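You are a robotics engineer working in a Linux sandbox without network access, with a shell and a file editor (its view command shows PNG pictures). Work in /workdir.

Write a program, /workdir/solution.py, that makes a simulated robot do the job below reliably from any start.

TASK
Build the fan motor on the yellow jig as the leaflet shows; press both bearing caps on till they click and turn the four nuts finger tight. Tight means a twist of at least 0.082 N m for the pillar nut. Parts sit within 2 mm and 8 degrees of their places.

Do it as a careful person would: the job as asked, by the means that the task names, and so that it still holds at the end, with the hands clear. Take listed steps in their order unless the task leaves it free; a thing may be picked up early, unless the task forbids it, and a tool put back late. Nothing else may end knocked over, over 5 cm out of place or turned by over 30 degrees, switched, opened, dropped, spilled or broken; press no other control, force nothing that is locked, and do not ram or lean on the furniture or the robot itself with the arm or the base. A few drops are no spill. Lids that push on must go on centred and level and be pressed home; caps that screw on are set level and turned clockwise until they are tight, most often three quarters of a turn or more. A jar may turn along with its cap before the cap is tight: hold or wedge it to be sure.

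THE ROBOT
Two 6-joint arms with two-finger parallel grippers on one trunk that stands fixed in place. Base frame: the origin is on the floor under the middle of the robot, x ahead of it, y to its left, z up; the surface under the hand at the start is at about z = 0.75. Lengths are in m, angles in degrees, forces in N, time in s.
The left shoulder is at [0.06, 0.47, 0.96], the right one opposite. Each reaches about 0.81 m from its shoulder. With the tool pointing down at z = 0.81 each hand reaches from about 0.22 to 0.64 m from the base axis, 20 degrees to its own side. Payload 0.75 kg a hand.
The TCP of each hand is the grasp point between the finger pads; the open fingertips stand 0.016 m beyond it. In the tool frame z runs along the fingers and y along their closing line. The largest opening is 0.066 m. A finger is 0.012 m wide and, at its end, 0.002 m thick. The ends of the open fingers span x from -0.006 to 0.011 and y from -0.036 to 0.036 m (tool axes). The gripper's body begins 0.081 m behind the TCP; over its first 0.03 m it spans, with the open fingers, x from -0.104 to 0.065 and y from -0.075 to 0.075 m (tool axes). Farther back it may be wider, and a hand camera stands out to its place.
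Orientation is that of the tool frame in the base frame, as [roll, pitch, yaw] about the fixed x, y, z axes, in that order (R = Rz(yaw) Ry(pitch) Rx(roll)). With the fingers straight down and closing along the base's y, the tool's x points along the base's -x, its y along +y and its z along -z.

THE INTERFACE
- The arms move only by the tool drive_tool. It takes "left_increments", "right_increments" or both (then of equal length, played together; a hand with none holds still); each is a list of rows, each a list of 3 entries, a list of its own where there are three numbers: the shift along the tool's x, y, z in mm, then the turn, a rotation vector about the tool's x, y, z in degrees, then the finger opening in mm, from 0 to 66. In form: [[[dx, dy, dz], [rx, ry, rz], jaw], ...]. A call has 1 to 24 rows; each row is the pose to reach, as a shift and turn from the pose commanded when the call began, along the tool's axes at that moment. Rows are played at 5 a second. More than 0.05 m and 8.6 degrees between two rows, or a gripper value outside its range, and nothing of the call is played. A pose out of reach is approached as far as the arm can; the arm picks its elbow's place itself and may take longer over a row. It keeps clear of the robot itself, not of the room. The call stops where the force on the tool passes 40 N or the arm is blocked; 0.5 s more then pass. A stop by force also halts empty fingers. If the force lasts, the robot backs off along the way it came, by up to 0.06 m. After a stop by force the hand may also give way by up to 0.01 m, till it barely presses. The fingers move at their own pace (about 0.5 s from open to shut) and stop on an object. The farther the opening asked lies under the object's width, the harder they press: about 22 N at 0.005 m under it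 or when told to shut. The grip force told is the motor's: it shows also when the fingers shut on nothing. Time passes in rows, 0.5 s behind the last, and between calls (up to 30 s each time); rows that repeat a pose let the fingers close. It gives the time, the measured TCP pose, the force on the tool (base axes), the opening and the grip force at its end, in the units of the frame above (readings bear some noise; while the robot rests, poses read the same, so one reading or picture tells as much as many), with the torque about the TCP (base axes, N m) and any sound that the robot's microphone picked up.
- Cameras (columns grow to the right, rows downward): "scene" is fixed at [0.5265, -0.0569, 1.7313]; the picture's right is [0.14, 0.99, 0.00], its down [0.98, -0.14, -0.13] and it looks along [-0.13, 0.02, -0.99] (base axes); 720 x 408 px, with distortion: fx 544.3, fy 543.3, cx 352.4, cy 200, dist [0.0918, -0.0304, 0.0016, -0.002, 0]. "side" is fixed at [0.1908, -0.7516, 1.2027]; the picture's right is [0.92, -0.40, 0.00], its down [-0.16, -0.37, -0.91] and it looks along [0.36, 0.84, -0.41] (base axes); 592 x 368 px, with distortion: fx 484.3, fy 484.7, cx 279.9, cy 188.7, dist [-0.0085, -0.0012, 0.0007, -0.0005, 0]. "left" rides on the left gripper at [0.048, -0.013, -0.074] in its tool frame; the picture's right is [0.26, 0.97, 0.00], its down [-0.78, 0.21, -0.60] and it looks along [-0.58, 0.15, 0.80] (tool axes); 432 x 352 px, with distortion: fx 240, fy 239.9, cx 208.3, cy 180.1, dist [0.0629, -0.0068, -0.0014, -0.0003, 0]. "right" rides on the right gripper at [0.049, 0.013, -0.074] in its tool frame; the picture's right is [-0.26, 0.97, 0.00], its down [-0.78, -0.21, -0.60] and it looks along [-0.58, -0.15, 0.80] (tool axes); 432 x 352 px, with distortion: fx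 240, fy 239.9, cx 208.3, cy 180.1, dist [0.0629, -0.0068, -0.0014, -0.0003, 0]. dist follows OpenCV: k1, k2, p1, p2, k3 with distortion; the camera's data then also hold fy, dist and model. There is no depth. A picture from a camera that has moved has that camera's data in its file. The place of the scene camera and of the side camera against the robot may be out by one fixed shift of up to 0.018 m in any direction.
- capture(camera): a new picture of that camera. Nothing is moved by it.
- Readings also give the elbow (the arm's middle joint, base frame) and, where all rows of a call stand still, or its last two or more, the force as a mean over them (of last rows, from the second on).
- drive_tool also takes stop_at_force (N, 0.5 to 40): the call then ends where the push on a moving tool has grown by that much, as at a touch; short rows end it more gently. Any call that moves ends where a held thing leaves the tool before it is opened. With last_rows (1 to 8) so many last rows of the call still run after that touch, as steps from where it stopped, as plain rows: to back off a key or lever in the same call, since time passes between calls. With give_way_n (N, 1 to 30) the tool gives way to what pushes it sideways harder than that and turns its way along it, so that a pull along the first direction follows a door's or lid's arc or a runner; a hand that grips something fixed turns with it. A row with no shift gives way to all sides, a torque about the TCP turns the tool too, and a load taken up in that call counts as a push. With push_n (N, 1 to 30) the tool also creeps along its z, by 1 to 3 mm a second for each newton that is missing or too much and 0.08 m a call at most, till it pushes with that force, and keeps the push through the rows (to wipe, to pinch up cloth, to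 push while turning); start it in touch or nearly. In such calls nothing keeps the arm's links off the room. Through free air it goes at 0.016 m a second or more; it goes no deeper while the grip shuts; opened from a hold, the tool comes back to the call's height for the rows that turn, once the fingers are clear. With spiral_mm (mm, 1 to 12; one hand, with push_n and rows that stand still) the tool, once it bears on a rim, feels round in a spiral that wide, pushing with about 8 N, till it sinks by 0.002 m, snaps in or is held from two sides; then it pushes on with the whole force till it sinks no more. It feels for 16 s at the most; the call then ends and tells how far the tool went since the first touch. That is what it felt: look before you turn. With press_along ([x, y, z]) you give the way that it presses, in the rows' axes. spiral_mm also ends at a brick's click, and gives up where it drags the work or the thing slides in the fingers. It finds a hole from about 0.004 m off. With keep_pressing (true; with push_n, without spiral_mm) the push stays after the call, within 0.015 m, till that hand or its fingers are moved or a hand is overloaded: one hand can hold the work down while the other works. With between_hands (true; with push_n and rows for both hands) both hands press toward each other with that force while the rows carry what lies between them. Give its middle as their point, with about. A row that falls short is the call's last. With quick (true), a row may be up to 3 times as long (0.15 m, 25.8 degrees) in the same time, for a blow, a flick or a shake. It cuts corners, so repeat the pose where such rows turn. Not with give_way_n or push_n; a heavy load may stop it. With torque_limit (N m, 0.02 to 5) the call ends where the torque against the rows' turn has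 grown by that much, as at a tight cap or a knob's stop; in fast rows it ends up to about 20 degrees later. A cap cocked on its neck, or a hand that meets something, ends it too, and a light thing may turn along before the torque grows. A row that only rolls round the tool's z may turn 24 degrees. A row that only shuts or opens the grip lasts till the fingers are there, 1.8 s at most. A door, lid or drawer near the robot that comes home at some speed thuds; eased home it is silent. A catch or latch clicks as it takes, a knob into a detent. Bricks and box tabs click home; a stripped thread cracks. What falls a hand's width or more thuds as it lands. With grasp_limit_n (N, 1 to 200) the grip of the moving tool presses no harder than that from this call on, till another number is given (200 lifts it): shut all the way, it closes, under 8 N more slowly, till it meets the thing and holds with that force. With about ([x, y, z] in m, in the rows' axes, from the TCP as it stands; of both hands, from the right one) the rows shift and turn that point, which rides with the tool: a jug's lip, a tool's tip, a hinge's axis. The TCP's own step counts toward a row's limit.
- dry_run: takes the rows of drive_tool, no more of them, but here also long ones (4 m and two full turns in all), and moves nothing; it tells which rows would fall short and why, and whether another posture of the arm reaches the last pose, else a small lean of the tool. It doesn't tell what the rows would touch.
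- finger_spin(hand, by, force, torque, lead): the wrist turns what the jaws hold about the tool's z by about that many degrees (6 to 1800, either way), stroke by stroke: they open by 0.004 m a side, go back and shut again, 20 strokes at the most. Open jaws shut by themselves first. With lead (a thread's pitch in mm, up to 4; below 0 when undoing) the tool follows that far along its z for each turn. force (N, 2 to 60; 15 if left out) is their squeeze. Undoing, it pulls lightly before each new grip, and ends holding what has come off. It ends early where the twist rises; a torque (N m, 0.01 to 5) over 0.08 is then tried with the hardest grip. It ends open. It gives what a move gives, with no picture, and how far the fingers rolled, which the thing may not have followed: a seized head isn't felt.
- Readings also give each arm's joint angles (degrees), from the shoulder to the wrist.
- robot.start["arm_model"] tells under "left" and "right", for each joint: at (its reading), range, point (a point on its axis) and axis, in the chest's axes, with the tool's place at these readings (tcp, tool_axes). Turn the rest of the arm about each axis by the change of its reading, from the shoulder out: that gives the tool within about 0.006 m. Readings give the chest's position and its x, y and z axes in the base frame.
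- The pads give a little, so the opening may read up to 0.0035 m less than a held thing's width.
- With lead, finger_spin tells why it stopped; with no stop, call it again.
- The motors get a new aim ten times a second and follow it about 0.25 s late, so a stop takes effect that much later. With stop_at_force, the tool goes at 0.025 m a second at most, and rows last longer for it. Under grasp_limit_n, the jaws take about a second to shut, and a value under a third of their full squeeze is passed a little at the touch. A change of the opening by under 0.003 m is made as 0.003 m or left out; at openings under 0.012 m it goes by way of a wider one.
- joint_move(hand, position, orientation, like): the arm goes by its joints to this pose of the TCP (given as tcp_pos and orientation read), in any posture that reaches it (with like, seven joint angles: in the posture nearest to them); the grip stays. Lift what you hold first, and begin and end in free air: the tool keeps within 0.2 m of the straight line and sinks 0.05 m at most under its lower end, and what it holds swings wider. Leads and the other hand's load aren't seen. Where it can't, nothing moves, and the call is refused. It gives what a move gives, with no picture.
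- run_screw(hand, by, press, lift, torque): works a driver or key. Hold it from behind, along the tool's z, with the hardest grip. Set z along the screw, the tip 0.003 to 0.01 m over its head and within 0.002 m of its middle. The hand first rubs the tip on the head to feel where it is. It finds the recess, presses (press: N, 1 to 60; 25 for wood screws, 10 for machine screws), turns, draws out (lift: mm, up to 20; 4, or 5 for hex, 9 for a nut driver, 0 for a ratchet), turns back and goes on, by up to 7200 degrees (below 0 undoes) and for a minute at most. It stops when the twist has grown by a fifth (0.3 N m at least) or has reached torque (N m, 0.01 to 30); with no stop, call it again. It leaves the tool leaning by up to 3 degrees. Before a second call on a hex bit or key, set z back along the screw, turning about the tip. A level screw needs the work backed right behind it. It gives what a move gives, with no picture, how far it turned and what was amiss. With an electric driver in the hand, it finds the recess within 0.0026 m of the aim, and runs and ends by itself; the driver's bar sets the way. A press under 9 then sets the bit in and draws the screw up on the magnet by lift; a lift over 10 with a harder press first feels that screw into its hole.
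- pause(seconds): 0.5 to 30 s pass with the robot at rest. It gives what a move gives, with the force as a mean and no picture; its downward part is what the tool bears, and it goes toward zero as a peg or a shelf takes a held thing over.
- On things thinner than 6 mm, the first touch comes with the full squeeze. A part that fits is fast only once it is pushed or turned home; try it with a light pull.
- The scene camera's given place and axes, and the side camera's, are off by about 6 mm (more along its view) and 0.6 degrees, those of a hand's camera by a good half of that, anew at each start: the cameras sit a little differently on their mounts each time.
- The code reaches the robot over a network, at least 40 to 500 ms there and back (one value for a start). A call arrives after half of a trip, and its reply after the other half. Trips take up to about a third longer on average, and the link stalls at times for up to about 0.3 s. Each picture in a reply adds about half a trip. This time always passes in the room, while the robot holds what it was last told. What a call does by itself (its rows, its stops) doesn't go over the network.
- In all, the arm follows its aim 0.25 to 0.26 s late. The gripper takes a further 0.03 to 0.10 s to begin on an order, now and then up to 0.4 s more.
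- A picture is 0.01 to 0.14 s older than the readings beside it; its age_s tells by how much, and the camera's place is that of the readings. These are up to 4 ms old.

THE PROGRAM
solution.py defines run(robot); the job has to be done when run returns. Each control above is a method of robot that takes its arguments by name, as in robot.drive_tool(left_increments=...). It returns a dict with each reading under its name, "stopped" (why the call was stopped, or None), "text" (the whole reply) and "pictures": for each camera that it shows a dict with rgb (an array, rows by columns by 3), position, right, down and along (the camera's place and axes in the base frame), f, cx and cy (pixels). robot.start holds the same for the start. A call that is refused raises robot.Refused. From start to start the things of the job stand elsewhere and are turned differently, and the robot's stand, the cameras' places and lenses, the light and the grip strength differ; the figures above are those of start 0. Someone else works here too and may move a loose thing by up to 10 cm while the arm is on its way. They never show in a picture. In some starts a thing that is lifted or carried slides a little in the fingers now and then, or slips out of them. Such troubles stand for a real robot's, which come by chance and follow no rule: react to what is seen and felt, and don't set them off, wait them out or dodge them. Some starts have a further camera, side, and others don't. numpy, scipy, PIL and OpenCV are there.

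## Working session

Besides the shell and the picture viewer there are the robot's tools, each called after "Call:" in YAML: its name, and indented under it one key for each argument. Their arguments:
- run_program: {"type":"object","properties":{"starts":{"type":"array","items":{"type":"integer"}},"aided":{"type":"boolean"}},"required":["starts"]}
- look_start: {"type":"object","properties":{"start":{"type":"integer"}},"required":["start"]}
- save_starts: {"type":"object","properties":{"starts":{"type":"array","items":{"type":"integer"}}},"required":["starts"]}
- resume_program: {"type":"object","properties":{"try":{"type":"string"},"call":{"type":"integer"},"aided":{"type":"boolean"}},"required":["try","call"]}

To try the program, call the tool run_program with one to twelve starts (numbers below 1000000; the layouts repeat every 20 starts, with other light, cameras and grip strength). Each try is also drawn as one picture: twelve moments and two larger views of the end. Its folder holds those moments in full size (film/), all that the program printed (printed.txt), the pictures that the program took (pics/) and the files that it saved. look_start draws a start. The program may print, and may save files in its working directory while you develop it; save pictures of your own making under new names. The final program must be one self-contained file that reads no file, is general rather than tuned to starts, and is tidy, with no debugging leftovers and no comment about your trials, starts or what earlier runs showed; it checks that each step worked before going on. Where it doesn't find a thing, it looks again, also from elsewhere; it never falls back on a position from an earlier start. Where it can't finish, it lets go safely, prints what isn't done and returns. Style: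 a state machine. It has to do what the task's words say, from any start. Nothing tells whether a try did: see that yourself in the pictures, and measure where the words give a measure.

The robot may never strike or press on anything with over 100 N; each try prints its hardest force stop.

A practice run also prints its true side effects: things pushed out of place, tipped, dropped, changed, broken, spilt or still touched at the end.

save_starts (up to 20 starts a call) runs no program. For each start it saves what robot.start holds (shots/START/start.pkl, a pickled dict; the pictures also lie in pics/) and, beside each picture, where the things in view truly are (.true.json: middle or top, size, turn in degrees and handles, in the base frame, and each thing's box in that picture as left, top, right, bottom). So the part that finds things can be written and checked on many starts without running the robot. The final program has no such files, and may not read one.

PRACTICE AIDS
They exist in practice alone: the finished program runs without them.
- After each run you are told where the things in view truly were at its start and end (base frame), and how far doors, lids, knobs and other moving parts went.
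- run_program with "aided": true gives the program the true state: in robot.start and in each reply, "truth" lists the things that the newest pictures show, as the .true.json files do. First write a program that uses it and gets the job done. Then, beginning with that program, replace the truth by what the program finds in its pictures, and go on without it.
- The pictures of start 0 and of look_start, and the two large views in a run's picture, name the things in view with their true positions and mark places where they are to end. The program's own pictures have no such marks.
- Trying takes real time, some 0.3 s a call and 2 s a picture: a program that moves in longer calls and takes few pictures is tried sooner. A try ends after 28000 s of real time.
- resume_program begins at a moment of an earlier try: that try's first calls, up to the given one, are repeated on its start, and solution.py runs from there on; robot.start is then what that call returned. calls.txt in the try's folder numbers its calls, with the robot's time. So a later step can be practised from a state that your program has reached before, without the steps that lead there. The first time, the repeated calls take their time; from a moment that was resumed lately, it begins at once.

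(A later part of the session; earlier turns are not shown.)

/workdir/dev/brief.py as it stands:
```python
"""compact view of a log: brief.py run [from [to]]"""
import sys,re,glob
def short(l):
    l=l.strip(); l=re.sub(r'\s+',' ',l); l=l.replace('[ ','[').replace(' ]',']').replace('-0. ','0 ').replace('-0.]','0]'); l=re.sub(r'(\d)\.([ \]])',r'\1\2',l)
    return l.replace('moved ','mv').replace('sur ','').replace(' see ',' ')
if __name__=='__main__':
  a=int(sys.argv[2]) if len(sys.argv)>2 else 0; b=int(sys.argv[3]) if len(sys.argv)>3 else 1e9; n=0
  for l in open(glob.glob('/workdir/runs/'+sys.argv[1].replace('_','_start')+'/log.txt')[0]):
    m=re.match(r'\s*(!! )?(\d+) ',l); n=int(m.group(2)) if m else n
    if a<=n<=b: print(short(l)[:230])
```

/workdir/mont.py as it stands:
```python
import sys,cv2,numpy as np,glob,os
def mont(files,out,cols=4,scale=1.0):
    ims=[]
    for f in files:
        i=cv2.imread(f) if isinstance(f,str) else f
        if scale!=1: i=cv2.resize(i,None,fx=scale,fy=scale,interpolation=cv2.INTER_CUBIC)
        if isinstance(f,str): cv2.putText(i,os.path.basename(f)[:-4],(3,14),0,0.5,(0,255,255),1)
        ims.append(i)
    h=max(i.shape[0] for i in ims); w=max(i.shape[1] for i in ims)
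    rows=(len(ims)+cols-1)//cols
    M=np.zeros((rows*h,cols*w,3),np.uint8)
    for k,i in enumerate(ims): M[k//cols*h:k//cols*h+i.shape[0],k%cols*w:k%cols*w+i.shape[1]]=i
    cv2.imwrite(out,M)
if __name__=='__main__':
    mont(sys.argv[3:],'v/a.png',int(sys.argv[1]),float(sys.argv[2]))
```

```bash
cd /workdir; cat src/b_vis.py
```

```text
class Frame:
    """A rigid frame (mm). It may ride on a parent; with a prior, a fit may move it."""

    def __init__(self, R=None, p=(0, 0, 0), parent=None):
        self.R = np.eye(3) if R is None else np.array(R, float)
        self.p = np.array(p, float)
        self.parent = parent
        self.prior = None
        self.cov = None

    def world(self):
        if self.parent is None:
            return self.R, self.p
        R, p = self.parent.world()
        return R @ self.R, R @ self.p + p

    def chain(self):
        return [self] + (self.parent.chain() if self.parent else [])

    def loosen(self, shift, turn):
        """Let a fit move the frame: spreads in mm and degrees, along the parent's axes."""
        sigma = np.r_[np.broadcast_to(shift, 3), np.radians(np.broadcast_to(turn, 3))]
        return self.believe(np.diag(sigma ** 2))

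    def believe(self, cov):
        self.prior = (self.R.copy(), self.p.copy(), np.linalg.inv(cov))
        return self

    def fix(self):
        self.prior = None
        return self

    def nudge(self, d):
        self.p = self.p + d[:3]
        self.R = Rot.from_rotvec(d[3:]).as_matrix() @ self.R

    def offset(self):
        R, p, _ = self.prior
        return np.r_[self.p - p, Rot.from_matrix(self.R @ R.T).as_rotvec()]

    def move_to(self, parent):
        R, p = self.world()
        A, b = parent.world() if parent else (np.eye(3), np.zeros(3))
        self.R, self.p, self.parent = A.T @ R, A.T @ (p - b), parent
        return self


class Shape:
    """What a camera can see of a solid: its rims, the outlines of its round walls, and what it hides."""

    def __init__(self, step=1.5):
        self.step = step
        self.points, self.tangents = np.zeros((0, 3)), np.zeros((0, 3))
        self.walls, self.slabs = np.zeros((0, 5)), np.zeros((0, 7))
        self.hulls = []

    def _count(self, length):
        return max(2, int(round(length / self.step)))

    def line(self, a, b, n=None):
        a, b = np.array(a, float), np.array(b, float)
        n = n or self._count(np.linalg.norm(b - a))
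        t = (np.arange(n)[:, None] + .5) / n
        self.points = np.r_[self.points, a + t * (b - a)]
        self.tangents = np.r_[self.tangents, np.tile((b - a) / n, (n, 1))]
        return self

    def ring(self, r, z, at=(0, 0), arc=(0, 360)):
        span = np.radians(arc[1] - arc[0])
        n = self._count(r * span)
        a = np.radians(arc[0]) + span * (np.arange(n) + .5) / n
        c, s = np.cos(a), np.sin(a)
        self.points = np.r_[self.points, np.c_[at[0] + r * c, at[1] + r * s, z + 0 * a]]
        self.tangents = np.r_[self.tangents, np.c_[-s, c, 0 * a] * r * span / n]
        return self

    def square(self, half, corner, z):
        k = half - corner
        for turn in (0, 90, 180, 270):
            A = Rz(turn)
            self.line(A @ [half, -k, z], A @ [half, k, z])
            if corner > 1:
                self.ring(corner, z, (A @ [k, k, 0])[:2], (turn, turn + 90))
        return self

    def wall(self, r, z0, z1, at=(0, 0)):
        n = self._count(z1 - z0)
        z = z0 + (z1 - z0) * (np.arange(n) + .5) / n
        self.walls = np.r_[self.walls, [[at[0], at[1], h, r, (z1 - z0) / n] for h in z]]
        return self

    def slab(self, half, z0, z1, corner=None, hole=0., at=(0, 0)):
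        self.slabs = np.r_[self.slabs, [[at[0], at[1], half, half if corner is None else corner, hole, z0, z1]]]
        return self

    def tube(self, r, z0, z1, hole=0., at=(0, 0)):
        self.ring(r, z0, at).ring(r, z1, at).wall(r, z0, z1, at).slab(r, z0, z1, hole=hole, at=at)
        return self.ring(hole, z1, at) if hole else self

    def block(self, half, corner, z0, z1, hole=0., foot=True):
        self.square(half, corner, z1).slab(half, z0, z1, corner, hole)
        if foot:
            self.square(half, corner, z0)
        for at in corners(half - corner):
            self.wall(corner, z0, z1, at)
        return self

    def hull(self, points):
        self.hulls.append(np.unique(ConvexHull(points).equations.round(6), axis=0))
        return self

    def edges(self, eye):
        """Edge points and tangents, with the walls' outlines as seen from the eye."""
        w = self.walls
        if not len(w):
            return self.points, self.tangents
        d = eye[:2] - w[:, :2]
        a = np.arctan2(d[:, 1], d[:, 0])
        b = np.arccos(np.minimum(w[:, 3] / np.maximum(np.hypot(*d.T), 1e-6), 1))
        a, w = np.r_[a + b, a - b], np.r_[w, w]
        P = w[:, :3] + w[:, 3:4] * np.c_[np.cos(a), np.sin(a), 0 * a]
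        return np.r_[self.points, P], np.r_[self.tangents, w[:, 4:5] * UP]

    def hides(self, P, eye):
        """Which of these points the solid hides from the eye."""
        D = eye - P
        D[np.abs(D) < 1e-6] = 1e-6
        hidden = np.zeros(len(P), bool)
        if len(self.slabs):
            s = self.slabs[:, None, :]
            ta, tb = (s[..., 5] + .15 - P[:, 2]) / D[:, 2], (s[..., 6] - .15 - P[:, 2]) / D[:, 2]
            ox, oy = P[:, 0] - s[..., 0], P[:, 1] - s[..., 1]
            dd = D[:, 0] ** 2 + D[:, 1] ** 2
            mid = -(ox * D[:, 0] + oy * D[:, 1]) / dd
            outer = (s[..., 2] - s[..., 3]) * 1.4143 + s[..., 3]
            chord = np.sqrt(np.maximum(mid ** 2 + (outer ** 2 - ox ** 2 - oy ** 2) / dd, 0))
            t0 = np.maximum(np.maximum(np.minimum(ta, tb), mid - chord), 0)
            t1 = np.minimum(np.minimum(np.maximum(ta, tb), mid + chord), 1)
            k, i = np.nonzero(t1 > t0)
            t = t0[k, i, None] + (t1 - t0)[k, i, None] * np.linspace(0, 1, 11)
            x, y = ox[k, i, None] + t * D[i, :1], oy[k, i, None] + t * D[i, 1:2]
            half, corner, hole = self.slabs[k, 2:5].T[..., None]
            qx, qy = np.abs(x) - half + corner, np.abs(y) - half + corner
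            depth = corner - np.hypot(np.maximum(qx, 0), np.maximum(qy, 0)) - np.minimum(np.maximum(qx, qy), 0)
            hidden[i[((depth > .12) & ((np.hypot(x, y) > hole + .12) | (hole == 0))).any(1)]] = True
        for planes in self.hulls:
            out, rate = P @ planes[:, :3].T + planes[:, 3], D @ planes[:, :3].T
            t = -out / np.where(np.abs(rate) < 1e-9, 1e-9, rate)
            hidden |= np.where(rate < 0, t, 0).max(1, initial=0) < np.where(rate >= 0, t, 1).min(1, initial=1)
        return hidden

    def distance(self, P):
        """How far each of these points lies outside the solid's slabs."""
        s = self.slabs[:, None, :]
        x, y = P[:, 0] - s[..., 0], P[:, 1] - s[..., 1]
        qx, qy = np.abs(x) - s[..., 2] + s[..., 3], np.abs(y) - s[..., 2] + s[..., 3]
        out = np.hypot(np.maximum(qx, 0), np.maximum(qy, 0)) + np.minimum(np.maximum(qx, qy), 0) - s[..., 3]
        out = np.maximum(out, np.where(s[..., 4] > 0, s[..., 4] - np.hypot(x, y), -99))
        over = np.maximum(s[..., 5] - P[:, 2], P[:, 2] - s[..., 6])
        return (np.hypot(np.maximum(out, 0), np.maximum(over, 0)) + np.minimum(np.maximum(out, over), 0)).min(0, initial=99)


class Body(Frame):
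    def __init__(self, shape, R=None, p=(0, 0, 0), parent=None, name=''):
        super().__init__(R, p, parent)
        self.shape, self.name = shape, name


def camera_axes(pic):
    u, _, v = np.linalg.svd(np.c_[pic['right'], pic['down'], pic['along']])
    return u @ v


def unhidden(X, eye, bodies):
    """Which of these points none of the bodies hides from the eye."""
    seen = np.ones(len(X), bool)
    for b in bodies:
        R, p = b.world()
        if seen.any():
            seen[seen] = ~b.shape.hides((X[seen] - p) @ R, (eye - p) @ R)
    return seen


class View:
    """A picture, its lens and the frame of its camera."""

    def __init__(self, pic, frame, screens=()):
        self.rgb = pic['rgb']
        self.frame, self.screens, self.likenesses = frame, list(screens), {}
        self.focal = np.array([pic['f'], pic.get('fy', pic['f'])])
        self.centre = np.array([pic['cx'], pic['cy']])
        self.dist = np.array(pic.get('dist', np.zeros(5)), float)
        self.size = np.array(self.rgb.shape[1::-1])
        img = cv2.GaussianBlur(self.rgb.astype(np.float32), (0, 0), .6)
        self.img = img
        level = cv2.GaussianBlur(img.mean(2), (0, 0), 2.)[..., None] + 25
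        slopes = []
        for dx, dy in ((1, 0), (0, 1)):
            g = cv2.Scharr(img, cv2.CV_32F, dx, dy) / 32
            shade = (g * img).sum(2, keepdims=True) / ((img * img).sum(2, keepdims=True) + 1) * img
            slopes.append((shade + 2.5 * (g - shade)) / level)
        self.gx, self.gy = slopes

    def local(self, X):
        R, p = self.frame.world()
        return (X - p) @ R

    def pixels(self, C):
        xy = C[..., :2] / np.maximum(C[..., 2:], 1e-3)
        xy = np.clip(xy, -2, 2)
        x, y = xy[..., 0], xy[..., 1]
        k1, k2, p1, p2, k3 = self.dist
        r2 = x * x + y * y
        rr = np.minimum(r2, 1.6)
        k = 1 + rr * (k1 + rr * (k2 + rr * k3))
        return np.stack([x * k + 2 * p1 * x * y + p2 * (r2 + 2 * x * x),
                         y * k + p1 * (r2 + 2 * y * y) + 2 * p2 * x * y], -1) * self.focal + self.centre

    def project(self, X):
        return self.pixels(self.local(np.asarray(X, float)))

    def inside(self, uv, margin=2):
        return ((uv > margin) & (uv < self.size - 1 - margin)).all(-1)

    def rays(self, uv):
        K = np.array([[self.focal[0], 0, self.centre[0]], [0, self.focal[1], self.centre[1]], [0, 0, 1]])
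        xy = cv2.undistortPoints(np.asarray(uv, float).reshape(-1, 1, 2), K, self.dist)[:, 0]
        return unit(np.c_[xy, np.ones(len(xy))] @ self.frame.world()[0].T)

    @staticmethod
    def sample(img, uv):
        flat = np.ascontiguousarray(uv, np.float32).reshape(-1, uv.shape[-2] if uv.ndim > 2 else 1, 2)
        out = [cv2.remap(img, flat[k:k + 30000], None, cv2.INTER_LINEAR) for k in range(0, len(flat), 30000)]
        return np.concatenate(out).reshape(uv.shape[:-1] + img.shape[2:])

    def strength(self, uv, n):
        """How clear an edge with normal n is at these pixels."""
        gx, gy = self.sample(self.gx, uv), self.sample(self.gy, uv)
        nx, ny = n[..., :1].astype(np.float32), n[..., 1:].astype(np.float32)
        across, along = gx * nx + gy * ny, gy * nx - gx * ny
        return np.sqrt((across * across).sum(-1)) - .8 * np.sqrt((along * along).sum(-1))

    def clear(self, X, bodies):
        return unhidden(X, self.frame.world()[1], list(bodies) + [s for s in self.screens if s not in bodies])


class Edges:
    """The edge points of some bodies that a view shows, and where the picture has them."""

    def __init__(self, view, bodies, others=()):
        self.view, self.bodies = view, bodies
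        eye = view.frame.world()[1]
        P, X, T, who = [], [], [], []
        for k, b in enumerate(bodies):
            R, p = b.world()
            a, t = b.shape.edges((eye - p) @ R)
            P.append(a), X.append(a @ R.T + p), T.append(t @ R.T), who.append(np.full(len(a), k))
        P, X, T, who = map(np.concatenate, (P, X, T, who))
        C = view.local(X)
        uv = view.pixels(C)
        keep = (C[:, 2] > 15) & view.inside(uv, 3)
        keep[keep] = view.clear(X[keep], list(bodies) + [b for b in others if b not in bodies])
        self.index = np.nonzero(keep)[0]
        self.P, self.who, self.uv = P[keep], who[keep], uv[keep]
        t = view.project(X[keep] + T[keep] * .5) - view.project(X[keep] - T[keep] * .5)
        self.share = np.minimum(np.linalg.norm(t, axis=1) / 3, 1.3)
        self.normal = unit(t) @ [[0, 1], [-1, 0]]
        self.target, self.weight = self.uv, np.zeros(len(self.uv))

    def seek(self, span):
        """Look along each normal, up to span pixels, for the edge."""
        if not len(self.uv):
            return self
        s = np.arange(-np.ceil(span) - .5, np.ceil(span) + 1, .5)
        at = self.uv[:, None] + s[:, None] * self.normal[:, None]
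        m = self.view.strength(at, self.normal[:, None])
        a, b, c = m[:, :-2], m[:, 1:-1], m[:, 2:]
        clarity = np.maximum(b, 0) ** 2 / (b * b + .05 ** 2)
        score = np.where((b >= a) & (b > c), clarity * np.sqrt(np.abs(b)) * np.exp(-(s[1:-1] / span) ** 2 * 1.5), 0)
        k, i = score.argmax(1), np.arange(len(m))
        fine = .25 * (a[i, k] - c[i, k]) / np.minimum(a[i, k] - 2 * b[i, k] + c[i, k], -1e-9)
        self.target = self.uv + (s[1:-1][k] + np.clip(fine, -.3, .3))[:, None] * self.normal
        self.weight = np.where(score[i, k] > 0, clarity[i, k], 0) * self.share
        return self

    def points(self):
        X = np.empty_like(self.P)
        for k, b in enumerate(self.bodies):
            R, p = b.world()
            X[self.who == k] = self.P[self.who == k] @ R.T + p
        return X

    def misses(self, X=None):
        return ((self.view.project(self.points() if X is None else X) - self.target) * self.normal).sum(1)

    def signs(self, frame):
        """1 where a frame carries the edge point, -1 where it carries the camera, 0 where both or neither."""
        return np.array([frame in b.chain() for b in self.bodies], float)[self.who] - (frame in self.view.frame.chain())

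    def rows(self, free):
        """The misses in pixels and their slopes against the free frames."""
        X = self.points()
        C = self.view.local(X)
        n = self.normal * self.view.focal / C[:, 2:]
        g = np.c_[n, -(n * C[:, :2]).sum(1) / C[:, 2]] @ self.view.frame.world()[0].T
        J = np.zeros((len(X), 6 * len(free)))
        for j, f in enumerate(free):
            sign = self.signs(f)
            i = np.nonzero(sign)[0]
            A = f.parent.world()[0] if f.parent else np.eye(3)
            J[i, 6 * j:6 * j + 6] = sign[i, None] * np.c_[g[i] @ A, np.cross(X[i] - f.world()[1], g[i]) @ A]
        return self.misses(X), J

    def agreement(self, body=None, within=.9):
        """The share of the expected edges that the picture shows, and their length in pixels."""
        i = np.ones(len(self.who), bool) if body is None else self.who == self.bodies.index(body)
        total = self.share[i].sum()
        return (self.weight * (np.abs(self.misses()) < within))[i].sum() / max(total, 1e-6), 3 * total


def fit(sightings, free, others=(), spans=(5, 3, 2, 1.5)):
    """Move the free frames till the bodies' edges lie on those in the pictures. sightings: (view, bodies)."""
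    for span in spans:
        found = [Edges(view, bodies, others).seek(span) for view, bodies in sightings]
        for scale in (span * .6, span * .4, span * .3):
            H, g = np.zeros((6 * len(free),) * 2), np.zeros(6 * len(free))
            for e in found:
                r, J = e.rows(free)
                w = e.weight / (1 + (r / scale) ** 2) ** 2 / max(scale, .8) ** 2
                H += J.T @ (J * w[:, None])
                g += J.T @ (w * r)
            for j, f in enumerate(free):
                k = slice(6 * j, 6 * j + 6)
                H[k, k] += f.prior[2]
                g[k] += f.prior[2] @ f.offset()
            cov = np.linalg.inv(H)
            step = -cov @ g
            for j, f in enumerate(free):
                k = slice(6 * j, 6 * j + 6)
                f.nudge(step[k])
                f.cov = cov[k, k]
    return found


BINS = 8


def nearest_edges(view):
    """For each direction of an edge's normal and each pixel: the nearest pixel with such an edge."""
    if not hasattr(view, 'nearest'):
        xx, yy, xy = (view.gx ** 2).sum(2), (view.gy ** 2).sum(2), (view.gx * view.gy).sum(2)
        angle = .5 * np.arctan2(2 * xy, xx - yy)
        size = np.sqrt(np.hypot(xx - yy, 2 * xy)) * 4000
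        ridge = cv2.Canny((size * np.cos(angle)).astype(np.int16), (size * np.sin(angle)).astype(np.int16),
                          110, 200, L2gradient=True) > 0
        view.nearest = np.zeros((BINS, *angle.shape, 2), np.int16)
        for k in range(BINS):
            on = ridge & (np.abs(np.cos(angle - k * np.pi / BINS)) > np.cos(.85 * np.pi / BINS))
            on[0, 0] = True
            label = cv2.distanceTransformWithLabels((~on).astype(np.uint8), cv2.DIST_L2, 3,
                                                    labelType=cv2.DIST_LABEL_PIXEL)[1]
            view.nearest[k] = np.argwhere(on)[:, ::-1][label - 1]
    return view.nearest


def search(sightings, frame, others=(), tries=200, spread=1.):
    """Try many poses of a frame within its prior, draw each toward the pictures' edges and keep the best."""
    sets = []
    for view, bodies in sightings:
        e = Edges(view, bodies, others)
        sign = e.signs(frame)
        share = e.share * (sign != 0)
        if share.sum() > 3:
            i = np.unique(np.searchsorted(np.cumsum(share), np.linspace(.001, .999, 320) * share.sum()))
            bins = np.round(np.arctan2(*e.normal[i].T[::-1]) / np.pi * BINS).astype(int) % BINS
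            sets.append((view, e.points()[i], sign[i[0]], e.rows([frame])[1][i], e.normal[i], bins, share.sum() / len(i)))
    info, now, origin = frame.prior[2], frame.offset(), frame.world()[1]
    axes = frame.parent.world()[0] if frame.parent else np.eye(3)
    D = np.random.default_rng(0).standard_normal((tries, 6)) @ np.linalg.cholesky(np.linalg.inv(info)).T * spread - now
    D[0] = 0
    for scale in (14, 10, 7, 5, 4, 4, 3, 2.5, 2, 1.5, 1.5) if sets else ():
        H, g = np.tile(info, (len(D), 1, 1)), (D + now) @ info
        score = -.5 * (g * (D + now)).sum(1)
        shift, turn = D[:, None, :3] @ axes.T, Rot.from_rotvec(D[:, 3:] @ axes.T).as_matrix()
        for view, X, sign, J, normal, bins, share in sets:
            moved = (X - origin) @ turn.transpose(0, 2, 1) + shift if sign > 0 else (X - origin - shift) @ turn
            at = view.project(moved + origin)
            x, y = np.moveaxis(np.clip(np.round(at), 0, view.size - 1).astype(int), 2, 0)
            miss = at - nearest_edges(view)[bins, y, x]
            near = share / (1 + (miss ** 2).sum(2) / scale ** 2) ** 2
            H += (near @ (J[:, :, None] * J[:, None]).reshape(-1, 36)).reshape(-1, 6, 6) / scale ** 2
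            g += (near * (miss * normal).sum(2)) @ J / scale ** 2
            score += near.sum(1)
        D -= np.linalg.solve(H, g[..., None])[..., 0]
        if scale <= 4:
            D = D[np.argsort(-score)[:len(D) // 2 + 1]]
    frame.nudge(D[0])
```

```bash
cd /workdir; python3 dev/brief.py 054_122 735 1000 | cut -c1-200
```

```text
739 wrench l [50 50 -31] idle 0.03 True [0.17 0.16 0.29 0.26] [11 11.3 11.5 12]
741 l 0.51/1513 [0 0 -0.2] 0.0 | jig 0.49 0.00 105 mv[-0.1 0 0] [0 0 0] at [0 0 0] [0 0 3]
741 nut height 86.76 12 [0.79 0.23 296.29] jig [522.45 -54.57] 3.2
743 t=1205 NEXT 15 nut
>>> step 16 is done: nut
743 t=1205 CHOOSE 16 nut
plan 0.93 right [627.62 -263.97 758.67] 25 46 89 None
743 t=1205 PICK 16 nut
745 r 0.72/590 [0.4 0 -0.1] 0.1 | nut 0.76 0.51 251 mv[-0.5 0.2 0.1] [0 0 16] at [104.6 -209.2 1.9] [0 0 62]
>>> pick, step 17: the nut is turned otherwise than it seemed
745 t=1210 RECOVER 16 nut
748 t=1216 CHOOSE 16 nut
plan 0.96 right [627.09 -263.82 758.74] 25 2 89 None
748 t=1216 PICK 16 nut
750 r 0.67/733 [-0.5 -0.6 0] 0.1 | nut 0.78 0.35 247 mv[0.1 -0.3 0] [0 0 -1] at [104.7 -209.5 1.9] [0 0 61]
753 settle r 3 [0.16 0.22 -0.33]
756 r 0.67/638 [-0.2 0.1 0] 0.0 | nut 0.83 0.69 192 mv[0.4 -0.1 -0.6] [0 0 -1] at [104.8 -209.9 32.1] [0 0 2]
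756 t=1227 FIT 16 nut
761 l 0.70/1282 [0.8 0 0.2] 0.2 r 0.63/1955 [1.5 0.9 0.2] 0.2 | nut 0.79 0.20 331 mv[0 0 0.2] [0 1 0] at [24.3 -19.2 111] [0 1 90]
765 settle r 4 [0.33 -0.15 0.63]
767 l 0.68/1294 [-0.1 -0.1 0.2] 0.1 r 0.60/1987 [-0.1 -0.1 -0.1] 0.0 | nut 0.79 0.23 334 mv[0 0.1 -0.1] [0 0 0] at [24.1 -21.6 99.6] [-1 1 90]
768 sink 9.4 [-1.08 -0.12 -7.87] F [-3.3 -2.7 4]
768 t=1246 THREAD 16 nut
769 release at 92.0 low 90.2 [3.9 1.9 2.1]
770 t=1249 RUN_DOWN 16 nut
773 r 0.60/1864 [0 0 -0.1] 0.1 | jig 0.70 0.13 209 mv[0.2 0 0] [0 0 1] at [0 0 0] [0 0 4]
773 nut height 91.21 4 [0.62 0.58 261.84] jig [522.67 -54.58] 4.2
773 straddle [-0.61 -0.76 20.96]
776 settle r 3 [0.62 -0.89 -1.35]
787 r 0.53/1990 [-0.3 0.1 -0.2] 0.4
798 r 0.65/1958 [0.6 0.2 0.1] 0.1
798 rehearsed r [30 60 104] [-0.06 -0.11 0.13 0.22 -0.02 0.08 0.1 0.05 -0.08 -0.12 -0.06 -0.27]
798 straddle [0.57 -0.04 -0.78]
806 r 0.59/1858 [0 0 0.1] 0.0 | jig 0.66 0.24 216 mv[0.3 0.2 0] [0 0 0] at [0 0 0] [0 0 4]
>>> run_down, step 17: the nut is not seen on its rod
806 t=1311 RECOVER 16 nut
809 t=1317 CHECK 16 nut
811 r 0.59/1679 [0 0 -0.3] 0.1 | jig 0.74 0.13 179 mv[-0.2 0.2 0] [0 0 0] at [0 0 0] [0 0 4]
811 nut height 90.46 45 [0.68 0.61 177.38] jig [522.77 -54.21] 4.1
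811 t=1318 RUN_DOWN 16 nut
814 r 0.60/1838 [0 0 0.1] 0.1 | jig 0.63 0.15 199 mv[0.3 -0.1 0] [0 0 1] at [0 0 0] [0 0 5]
814 nut height 90.38 27 [0.61 0.3 274.69] jig [523.03 -54.31] 4.8
814 straddle [-1.22 -0.93 14.69]
816 settle r 2 [-0.89 -0.18 -0.23]
827 r 0.53/1955 [0.2 0.3 0] 1.3
838 r 0.55/2116 [-0.1 0.3 0] 0.6
838 rehearsed r [35 60 107] [-0.06 -0.04 0.27 0.17 0.15 0.21 0.13 -0.14 -0.36 -0.2 -0.09 -0.27]
838 straddle [1.14 0.2 -0.47]
846 r 0.57/1820 [0 0 0] 0.0 | jig 0.68 0.19 204 mv[0.1 -0.4 0] [0 0 1] at [0 0 0] [0 0 6]
846 nut height 89.82 34 [0.48 0.31 283.35] jig [523.12 -54.71] 5.9
846 straddle [-0.1 -0.72 -0.31]
854 r 0.57/1816 [0 0 0] 0.0 | jig 0.68 0.27 204 mv[0.8 -0.2 0] [0 0 1] at [0 0 0] [0 0 6]
854 nut height 89.08 27 [0.56 0.31 282.59] jig [523.91 -54.92] 6.4
854 straddle [-0.18 -1.15 -0.9]
862 r 0.55/1803 [0 0 0] 0.0 | jig 0.66 0.18 204 mv[0.2 -0.5 0] [0 0 1] at [0 0 0] [0 0 7]
>>> run_down, step 17: the nut is not seen on its rod
862 t=1452 RECOVER 16 nut
865 t=1458 CHECK 16 nut
867 r 0.60/1582 [0 0 -0.4] 0.1 | jig 0.72 0.16 172 mv[-0.2 0 0] [0 0 0] at [0 0 0] [0 0 7]
>>> check, step 17: the nut is not seen on its rod
867 t=1459 RECOVER 16 nut
868 t=1461 CHOOSE 16 nut
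868 t=1461 FIND 16 nut
873 l 0.70/543 [-2.8 0.5 -0.2] 1.3 r 0.62/963 [1.1 -1.7 0.4] 0.6
877 l 0.76/586 [-0.2 -0.1 0.3] 0.1 r 0.55/737 [-0.3 -0.1 0] 0.1
880 r 0.56/1796 [-1.5 0.1 -0.3] 0.3
885 l 0.66/1348 [0.2 -0.8 0.6] 0.3 r 0.60/1464 [0.7 -1 0.5] 0.4
889 l 0.60/492 [-0.3 0.5 -0.7] 0.3 r 0.65/284 [0.7 1.4 -1.4] 0.8
893 l 0.68/1149 [0.4 0.1 0.1] 0.2 r 0.62/1273 [1.4 -0.6 2.8] 1.4
897 l 0.75/74 [0 0 0] 0.0 r 0.43/286 [0.3 -0.2 0.1] 0.1
901 l 0.60/600 [-0.2 0 -0.1] 0.0 r 0.60/1165 [0.3 0 0.2] 0.1
905 l 0.00/0 [0 0 0] 0.0 r 0.52/82 [-0.3 -0.9 -0.8] 0.5
map [523.96 -55.42 756.87] 7.5 [538 -52.65 756.87] [112.23 304.28] missing ['nut'] [('nut', 624, -168), ('nut', 625, -216)]
905 t=1545 CHOOSE 16 nut
plan 0.94 right [625.37 -216.17 758.67] 25 49 89 None
905 t=1545 PICK 16 nut
907 r 0.64/406 [-2.4 0.5 -0.9] 0.6 | nut 0.70 0.57 245 mv[0.1 0.4 0] [0 0 12] at [101.5 -160.4 1.8] [0 0 61]
912 settle r 5 [0 -0.1 0.14]
915 r 0.59/522 [0.1 -0.1 0] 0.0 | nut 0.91 0.62 156 mv[0 -0.2 -0.2] [0 -1 0] at [103.6 -160.9 32.3] [0 -1 61]
915 t=1560 FIT 16 nut
919 l 0.64/1075 [0.3 0 -1] 0.2 r 0.60/1931 [0.9 1.1 0.4] 1.5 | nut 0.82 0.20 315 mv[0.5 0 -0.1] [0 2 0] at [26.8 -17.9 111.5] [-2 0 91]
927 settle r 8 [0.07 0.77 6.54]
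929 l 0.64/1069 [-0.1 -0.2 0.1] 0.1 r 0.60/1857 [-0.4 -0.2 0.2] 0.1 | nut 0.79 0.14 316 mv[-0.1 0.2 -0.2] [-1 0 0] at [24.8 -18.6 106.3] [-1 1 90]
937 settle r 8 [1.22 0.74 6.79]
939 l 0.62/1073 [-0.2 -0.1 0] 0.1 r 0.61/1869 [0.2 0 0.1] 0.0 | nut 0.78 0.11 316 mv[0 0.1 0] [0 0 0] at [26.1 -18.7 106.2] [-1 1 90]
947 settle r 8 [1.04 -0.49 6.58]
949 l 0.65/1074 [0 -0.1 0] 0.0 r 0.61/1882 [-0.3 0 0.2] 0.0 | nut 0.79 0.13 313 mv[-0.4 0.1 -0.5] [0 -1 -1] at [26.4 -19.7 106.3] [-1 0 91]
950 sink 16.1 [1.23 0.82 -2.42] F [-8.2 -7.2 26]
951 wiggled 104.1 -> 104.5 [4.1 1.7 14.3]
960 settle r 8 [1.53 1.56 5.09]
962 l 0.64/1085 [-0.1 -0.1 0] 0.0 r 0.57/1864 [-0.1 -0.1 0.1] 0.0 | nut 0.51 0.07 304 mv[0.4 0 -0.6] [0 0 1] at [26.5 -18.6 104.7] [0 1 90]
970 settle r 8 [0.51 0.37 5.11]
972 l 0.62/1068 [0 0 -0.1] 0.0 r 0.58/1884 [-0.3 -0.2 0.1] 0.0 | nut 0.54 0.10 292 mv[0 0.1 -1.3] [0 -2 1] at [26.1 -19.4 105.3] [1 0 90]
980 settle r 8 [1.21 1.08 5.92]
982 l 0.67/1103 [0.1 -0.1 0.1] 0.0 r 0.61/1866 [0.1 -0.1 -0.2] 0.0 | nut 0.82 0.12 300 mv[-1.7 -0.1 -1] [-1 2 -1] at [26.5 -17.3 106.4] [-1 1 91]
983 sink 16.2 [2.65 2.74 -1.48] F [-3.2 -4.8 25.3]
984 wiggled 105.1 -> 105.6 [-1.1 -0.9 13.5]
993 settle r 8 [0.98 0.95 6.28]
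995 l 0.68/1114 [-0.1 -0.1 0] 0.0 r 0.59/1884 [-0.2 -0.2 -0.1] 0.0 | nut 0.78 0.11 302 mv[-0.4 0 -1.1] [-1 2 -1] at [26 -18.5 106.5] [-2 3 92]
```

```bash
cd /workdir; ls runs/054_start122/ runs/054_start122/see | tail -70 | tr '\n' ' '; python3 mont.py 3 0.7 runs/054_start122/see/{0773,0806,0811,0854,0862,0867}.jpg
```

```text
0577.jpg 0579.jpg 0584.jpg 0590.jpg 0595.jpg 0599.jpg 0607.jpg 0622.jpg 0632.jpg 0640.jpg 0652.jpg 0664.jpg 0678.jpg 0690.jpg 0698.jpg 0706.jpg 0718.jpg 0733.jpg 0741.jpg 0745.jpg 0750.jpg 0756.jpg 0761.jpg 0767.jpg 0773.jpg 0787.jpg 0798.jpg 0806.jpg 0811.jpg 0814.jpg 0827.jpg 0838.jpg 0846.jpg 0854.jpg 0862.jpg 0867.jpg 0873.jpg 0877.jpg 0880.jpg 0885.jpg 0889.jpg 0893.jpg 0897.jpg 0901.jpg 0905.jpg 0907.jpg 0915.jpg 0919.jpg 0929.jpg 0939.jpg 0949.jpg 0962.jpg 0972.jpg 0982.jpg 0995.jpg 1005.jpg 1015.jpg 1021.jpg 1032.jpg 1045.jpg 1058.jpg 1064.jpg 1075.jpg 1085.jpg 1095.jpg 1108.jpg 1113.jpg 1123.jpg 1129.jpg 1134.jpg 
```

View /workdir/v/a.png

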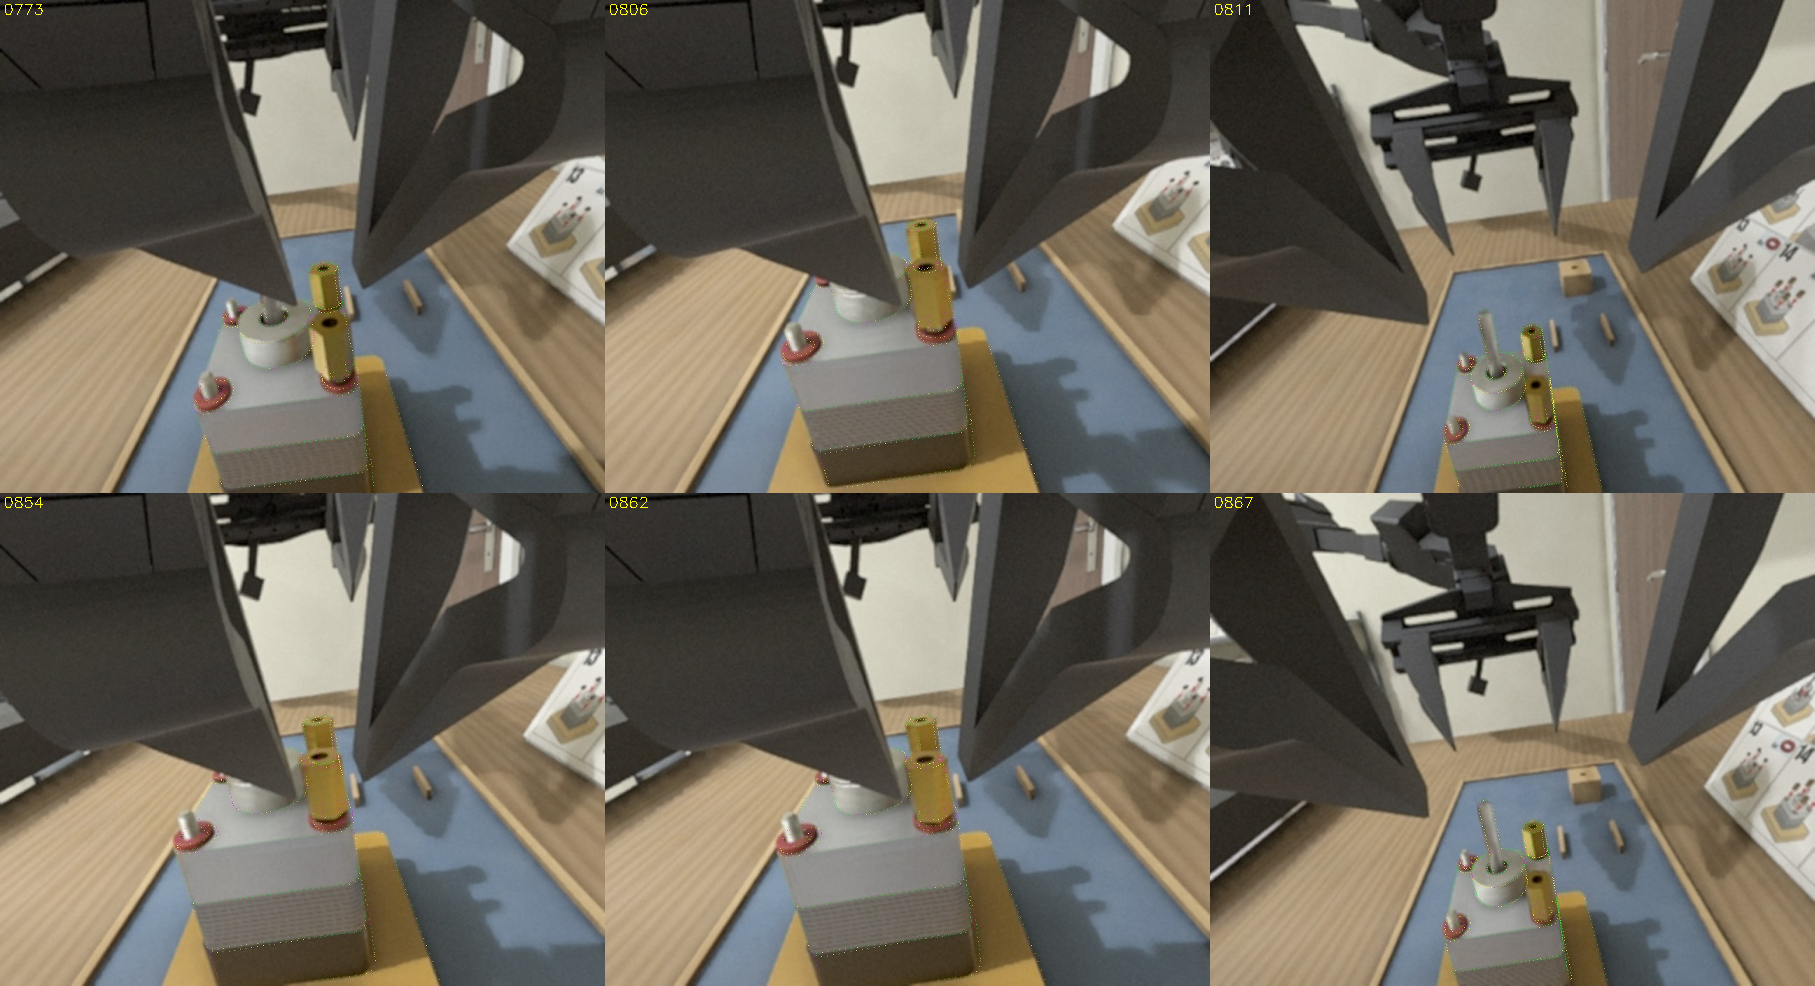

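```bash
cd /workdir; python3 dev/brief.py 054_126 910 1000 | cut -c1-200; grep -E '^(94[0-9]|95[0-9]|96[0-9]) ' runs/054_start126/trace.txt | cut -c1-200
```

```text
911 wrench r [35 60 104] idle 0.03 True [0.17] [12.5]
913 r 0.62/1925 [0 0 0.1] 0.0 | jig 0.73 0.21 178 mv[0 -0.4 0] [0 0 0] at [0 0 0] [0 0 2]
913 nut height 86.87 4 [0.69 0.58 312.63] jig [515.78 -58.47] 1.9
915 t=1733 NEXT 16 nut
>>> step 17 is done: nut
915 t=1733 CHOOSE 17 nut
plan 0.94 right [614.51 -221.75 756.38] 25 1 30 None
915 t=1733 PICK 17 nut
918 r 0.77/577 [-0.7 -0.6 -1] 0.2 | nut 0.68 0.33 271 mv[0 -0.6 0] [0 0 0] at [98.7 -163.9 1.8] [0 0 1]
927 settle r 9 [0.48 -0.33 0.54]
930 r 0.86/508 [0 -0.1 -0.1] 0.0 | nut 0.82 0.78 211 mv[0 0.1 -0.2] [-1 0 0] at [99.8 -163.4 33.1] [1 0 2]
930 t=1754 FIT 17 nut
935 l 0.75/1535 [-0.4 0.1 -0.1] 0.1 r 0.66/2153 [0.6 1 0.1] 0.3 | nut 0.79 0.28 306 mv[-0.3 0 0.7] [0 1 0] at [-22.6 23.3 111.8] [0 1 30]
943 settle r 8 [0.04 -0.46 0.09]
945 l 0.75/1518 [0.1 0 0.1] 0.1 r 0.69/2056 [-0.1 0 0] 0.1 | nut 0.84 0.23 308 mv[-0.1 -0.1 0.2] [0 0 0] at [-23.2 21.6 99.4] [0 1 30]
946 sink 9.2 [0.41 0.98 -5.62] F [-1 -0.7 7]
947 wiggled 93.8 -> 92.1 [-5.8 -5.7 0.8]
947 t=1782 THREAD 17 nut
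948 release at 91.8 low 90.2 [-7.6 -8 2.8]
949 t=1787 RUN_DOWN 17 nut
952 r 0.59/1892 [0 0 -0.4] 0.1 | jig 0.68 0.87 152 mv[-0.2 0.2 0] [0 0 0] at [0 0 0] [0 0 2]
952 nut height 90.78 8 [0.89 0.39 272.55] jig [515.6 -58.29] 1.9
952 straddle [0.02 0.09 23.25]
957 settle r 5 [-0.21 0.81 0.57]
968 r 0.62/2282 [-0.7 0.6 0.2] 0.2
979 r 0.65/2175 [0.7 -0.5 0] 0.2
979 rehearsed r [25 60 48] [-0.1 -0.31 0.34 0.21 -0.23 0.22 0.04 0.01 0.22 -0.18 -0.2 -0.26]
979 straddle [-1.44 -0.27 0.28]
987 r 0.61/1910 [0 0 0] 0.0 | jig 0.81 0.73 179 mv[0.2 0.1 0] [0 0 0] at [0 0 0] [0 0 2]
>>> run_down, step 18: the nut is not seen on its rod
987 t=1852 RECOVER 17 nut
990 t=1859 CHECK 17 nut
992 r 0.63/1691 [0 0 -0.1] 0.1 | jig 0.90 0.83 135 mv[0 0.1 0] [0 0 0] at [0 0 0] [0 0 2]
>>> check, step 18: the nut is not seen on its rod
992 t=1860 RECOVER 17 nut
993 t=1862 CHOOSE 17 nut
993 t=1862 FIND 17 nut
997 l 0.70/541 [0.1 0.5 0.1] 0.2 r 0.63/678 [0.2 -0.1 0] 0.1
940 joint r 0 1771.8 [496.1 -37.  896.3] [46.8, 41.1, 0.0, 62.1, -7.7, 53.3, 20.7] [1.0, 1.1, -2.1] 0.03 0.0112
941 joint r 0 1772.8 [496.  -36.7 887.9] [47.1, 41.8, 0.0, 62.6, -9.1, 52.4, 22.1] [0.6, -0.6, 0.8] -0.02 0.0112
942 joint r 0 1773.8 [495.7 -37.1 896.1] [47.0, 41.1, 0.0, 62.1, -8.3, 53.4, 21.5] [0.0, 0.5, -2.9] 0.06 0.0112
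943 joint r 0 1774.8 [496.1 -38.6 887.4] [47.0, 41.4, 0.0, 63.3, -9.0, 51.9, 22.1] [0.7, 0.6, 2.3] -0.03 0.0112
946 drive r 4 1777.5 [496.3 -37.3 881.9] [47.3, 41.8, 0.0, 63.9, -10.3, 50.6, 22.7] [-1.0, -0.7, 7.0] -0.06 0.0112
947 drive r 22 1782.6 [496.6 -37.8 880.3] [47.0, 42.1, 0.0, 63.5, -9.1, 51.1, 22.0] [-5.8, -5.7, 0.8] 0.06 0.0112
948 drive r 8 1785.0 [496.3 -36.5 879.6] [49.8, 45.8, 0.0, 56.8, -18.2, 59.4, 47.1] [-7.6, -8.0, 2.8] 0.01 0.0112
949 drive r 2 1787.2 [496.1 -36.6 878.7] [49.9, 45.8, 0.0, 57.0, -18.5, 59.3, 47.5] [3.1, 4.0, 1.3] -0.05 0.0201
950 drive r 13 1791.3 [497.4 -38.8 901.4] [44.1, 39.9, 0.0, 63.4, 1.8, 51.8, -3.3] [5.5, 5.6, -0.8] -0.03 0.0201
951 joint r 0 1792.3 [497.4 -38.9 901.7] [44.1, 39.9, 0.0, 63.5, 1.8, 51.8, -3.3] [5.2, 4.8, -0.9] 0.02 0.0201
953 drive r 4 1794.7 [496.5 -38.6 888.3] [44.1, 40.7, 0.0, 64.5, 2.1, 50.2, -3.4] [-1.0, -1.2, 1.2] 0.01 0.0201
954 joint r 0 1795.7 [496.8 -38.7 886.1] [44.0, 40.9, 0.0, 64.5, 2.7, 50.0, -3.8] [-0.2, 1.8, 1.2] 0.0 0.0201
955 joint r 0 1796.7 [498.  -40.  878.2] [44.0, 41.3, 0.0, 65.5, 1.8, 48.4, -3.4] [0.3, 1.2, 2.3] 0.03 0.0201
956 joint r 0 1797.7 [496.2 -36.5 888.3] [44.1, 40.9, 0.0, 64.1, 2.9, 50.2, -3.7] [0.9, 1.0, -2.3] -0.02 0.0201
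957 joint r 0 1798.7 [496.7 -38.  879.4] [44.3, 41.1, 0.0, 65.7, 1.8, 48.1, -3.1] [1.0, 0.7, 1.9] -0.01 0.0201
958 drive r 1 1799.8 [496.  -37.8 877.9] [45.4, 41.2, 0.0, 65.8, -2.5, 48.1, 6.6] [-0.6, -2.5, 0.1] -0.01 0.0201
959 drive r 1 1800.8 [496.5 -38.1 879.7] [46.3, 41.6, 0.0, 64.6, -6.5, 49.6, 16.1] [-3.2, -4.3, 0.2] -0.02 0.0201
960 drive r 1 1801.7 [496.2 -37.1 880. ] [47.3, 42.3, 0.0, 63.4, -10.0, 51.2, 24.9] [-5.1, -4.9, 0.0] 0.0 0.0201
961 drive r 1 1802.7 [495.6 -36.6 879.5] [48.4, 43.2, 0.0, 61.7, -13.6, 53.5, 34.0] [-4.5, -5.0, 0.5] 0.0 0.0201
962 drive r 1 1803.7 [495.2 -36.1 878.5] [49.4, 44.7, 0.0, 59.1, -16.6, 56.9, 42.6] [-4.3, -5.6, 0.4] 0.01 0.0201
963 drive r 1 1804.7 [495.6 -36.4 877.8] [50.1, 46.3, 0.0, 56.2, -18.8, 60.3, 50.0] [-4.4, -6.0, 0.0] 0.03 0.0201
964 drive r 1 1805.7 [494.8 -36.  877.9] [50.8, 48.1, 0.0, 52.8, -20.5, 64.2, 56.9] [-4.5, -6.7, -1.0] 0.01 0.0201
965 drive r 1 1806.7 [496.  -36.5 877.5] [51.4, 50.7, 0.0, 47.9, -22.1, 69.2, 63.6] [-4.6, -7.8, 0.2] 0.02 0.0201
966 drive r 1 1807.6 [495.6 -34.8 877.6] [51.9, 53.9, 0.0, 41.8, -22.8, 74.6, 68.9] [-5.3, -6.2, 0.0] 0.08 0.0201
967 joint r 0 1808.6 [495.7 -34.7 877.8] [51.9, 53.9, 0.0, 41.6, -22.8, 74.7, 68.9] [-5.3, -6.8, -0.1] 0.03 0.0201
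969 drive r 1 1810.1 [495.3 -35.5 877.4] [51.4, 50.9, 0.0, 47.5, -21.7, 69.5, 63.6] [6.1, 8.4, -0.4] -0.03 0.0201
```

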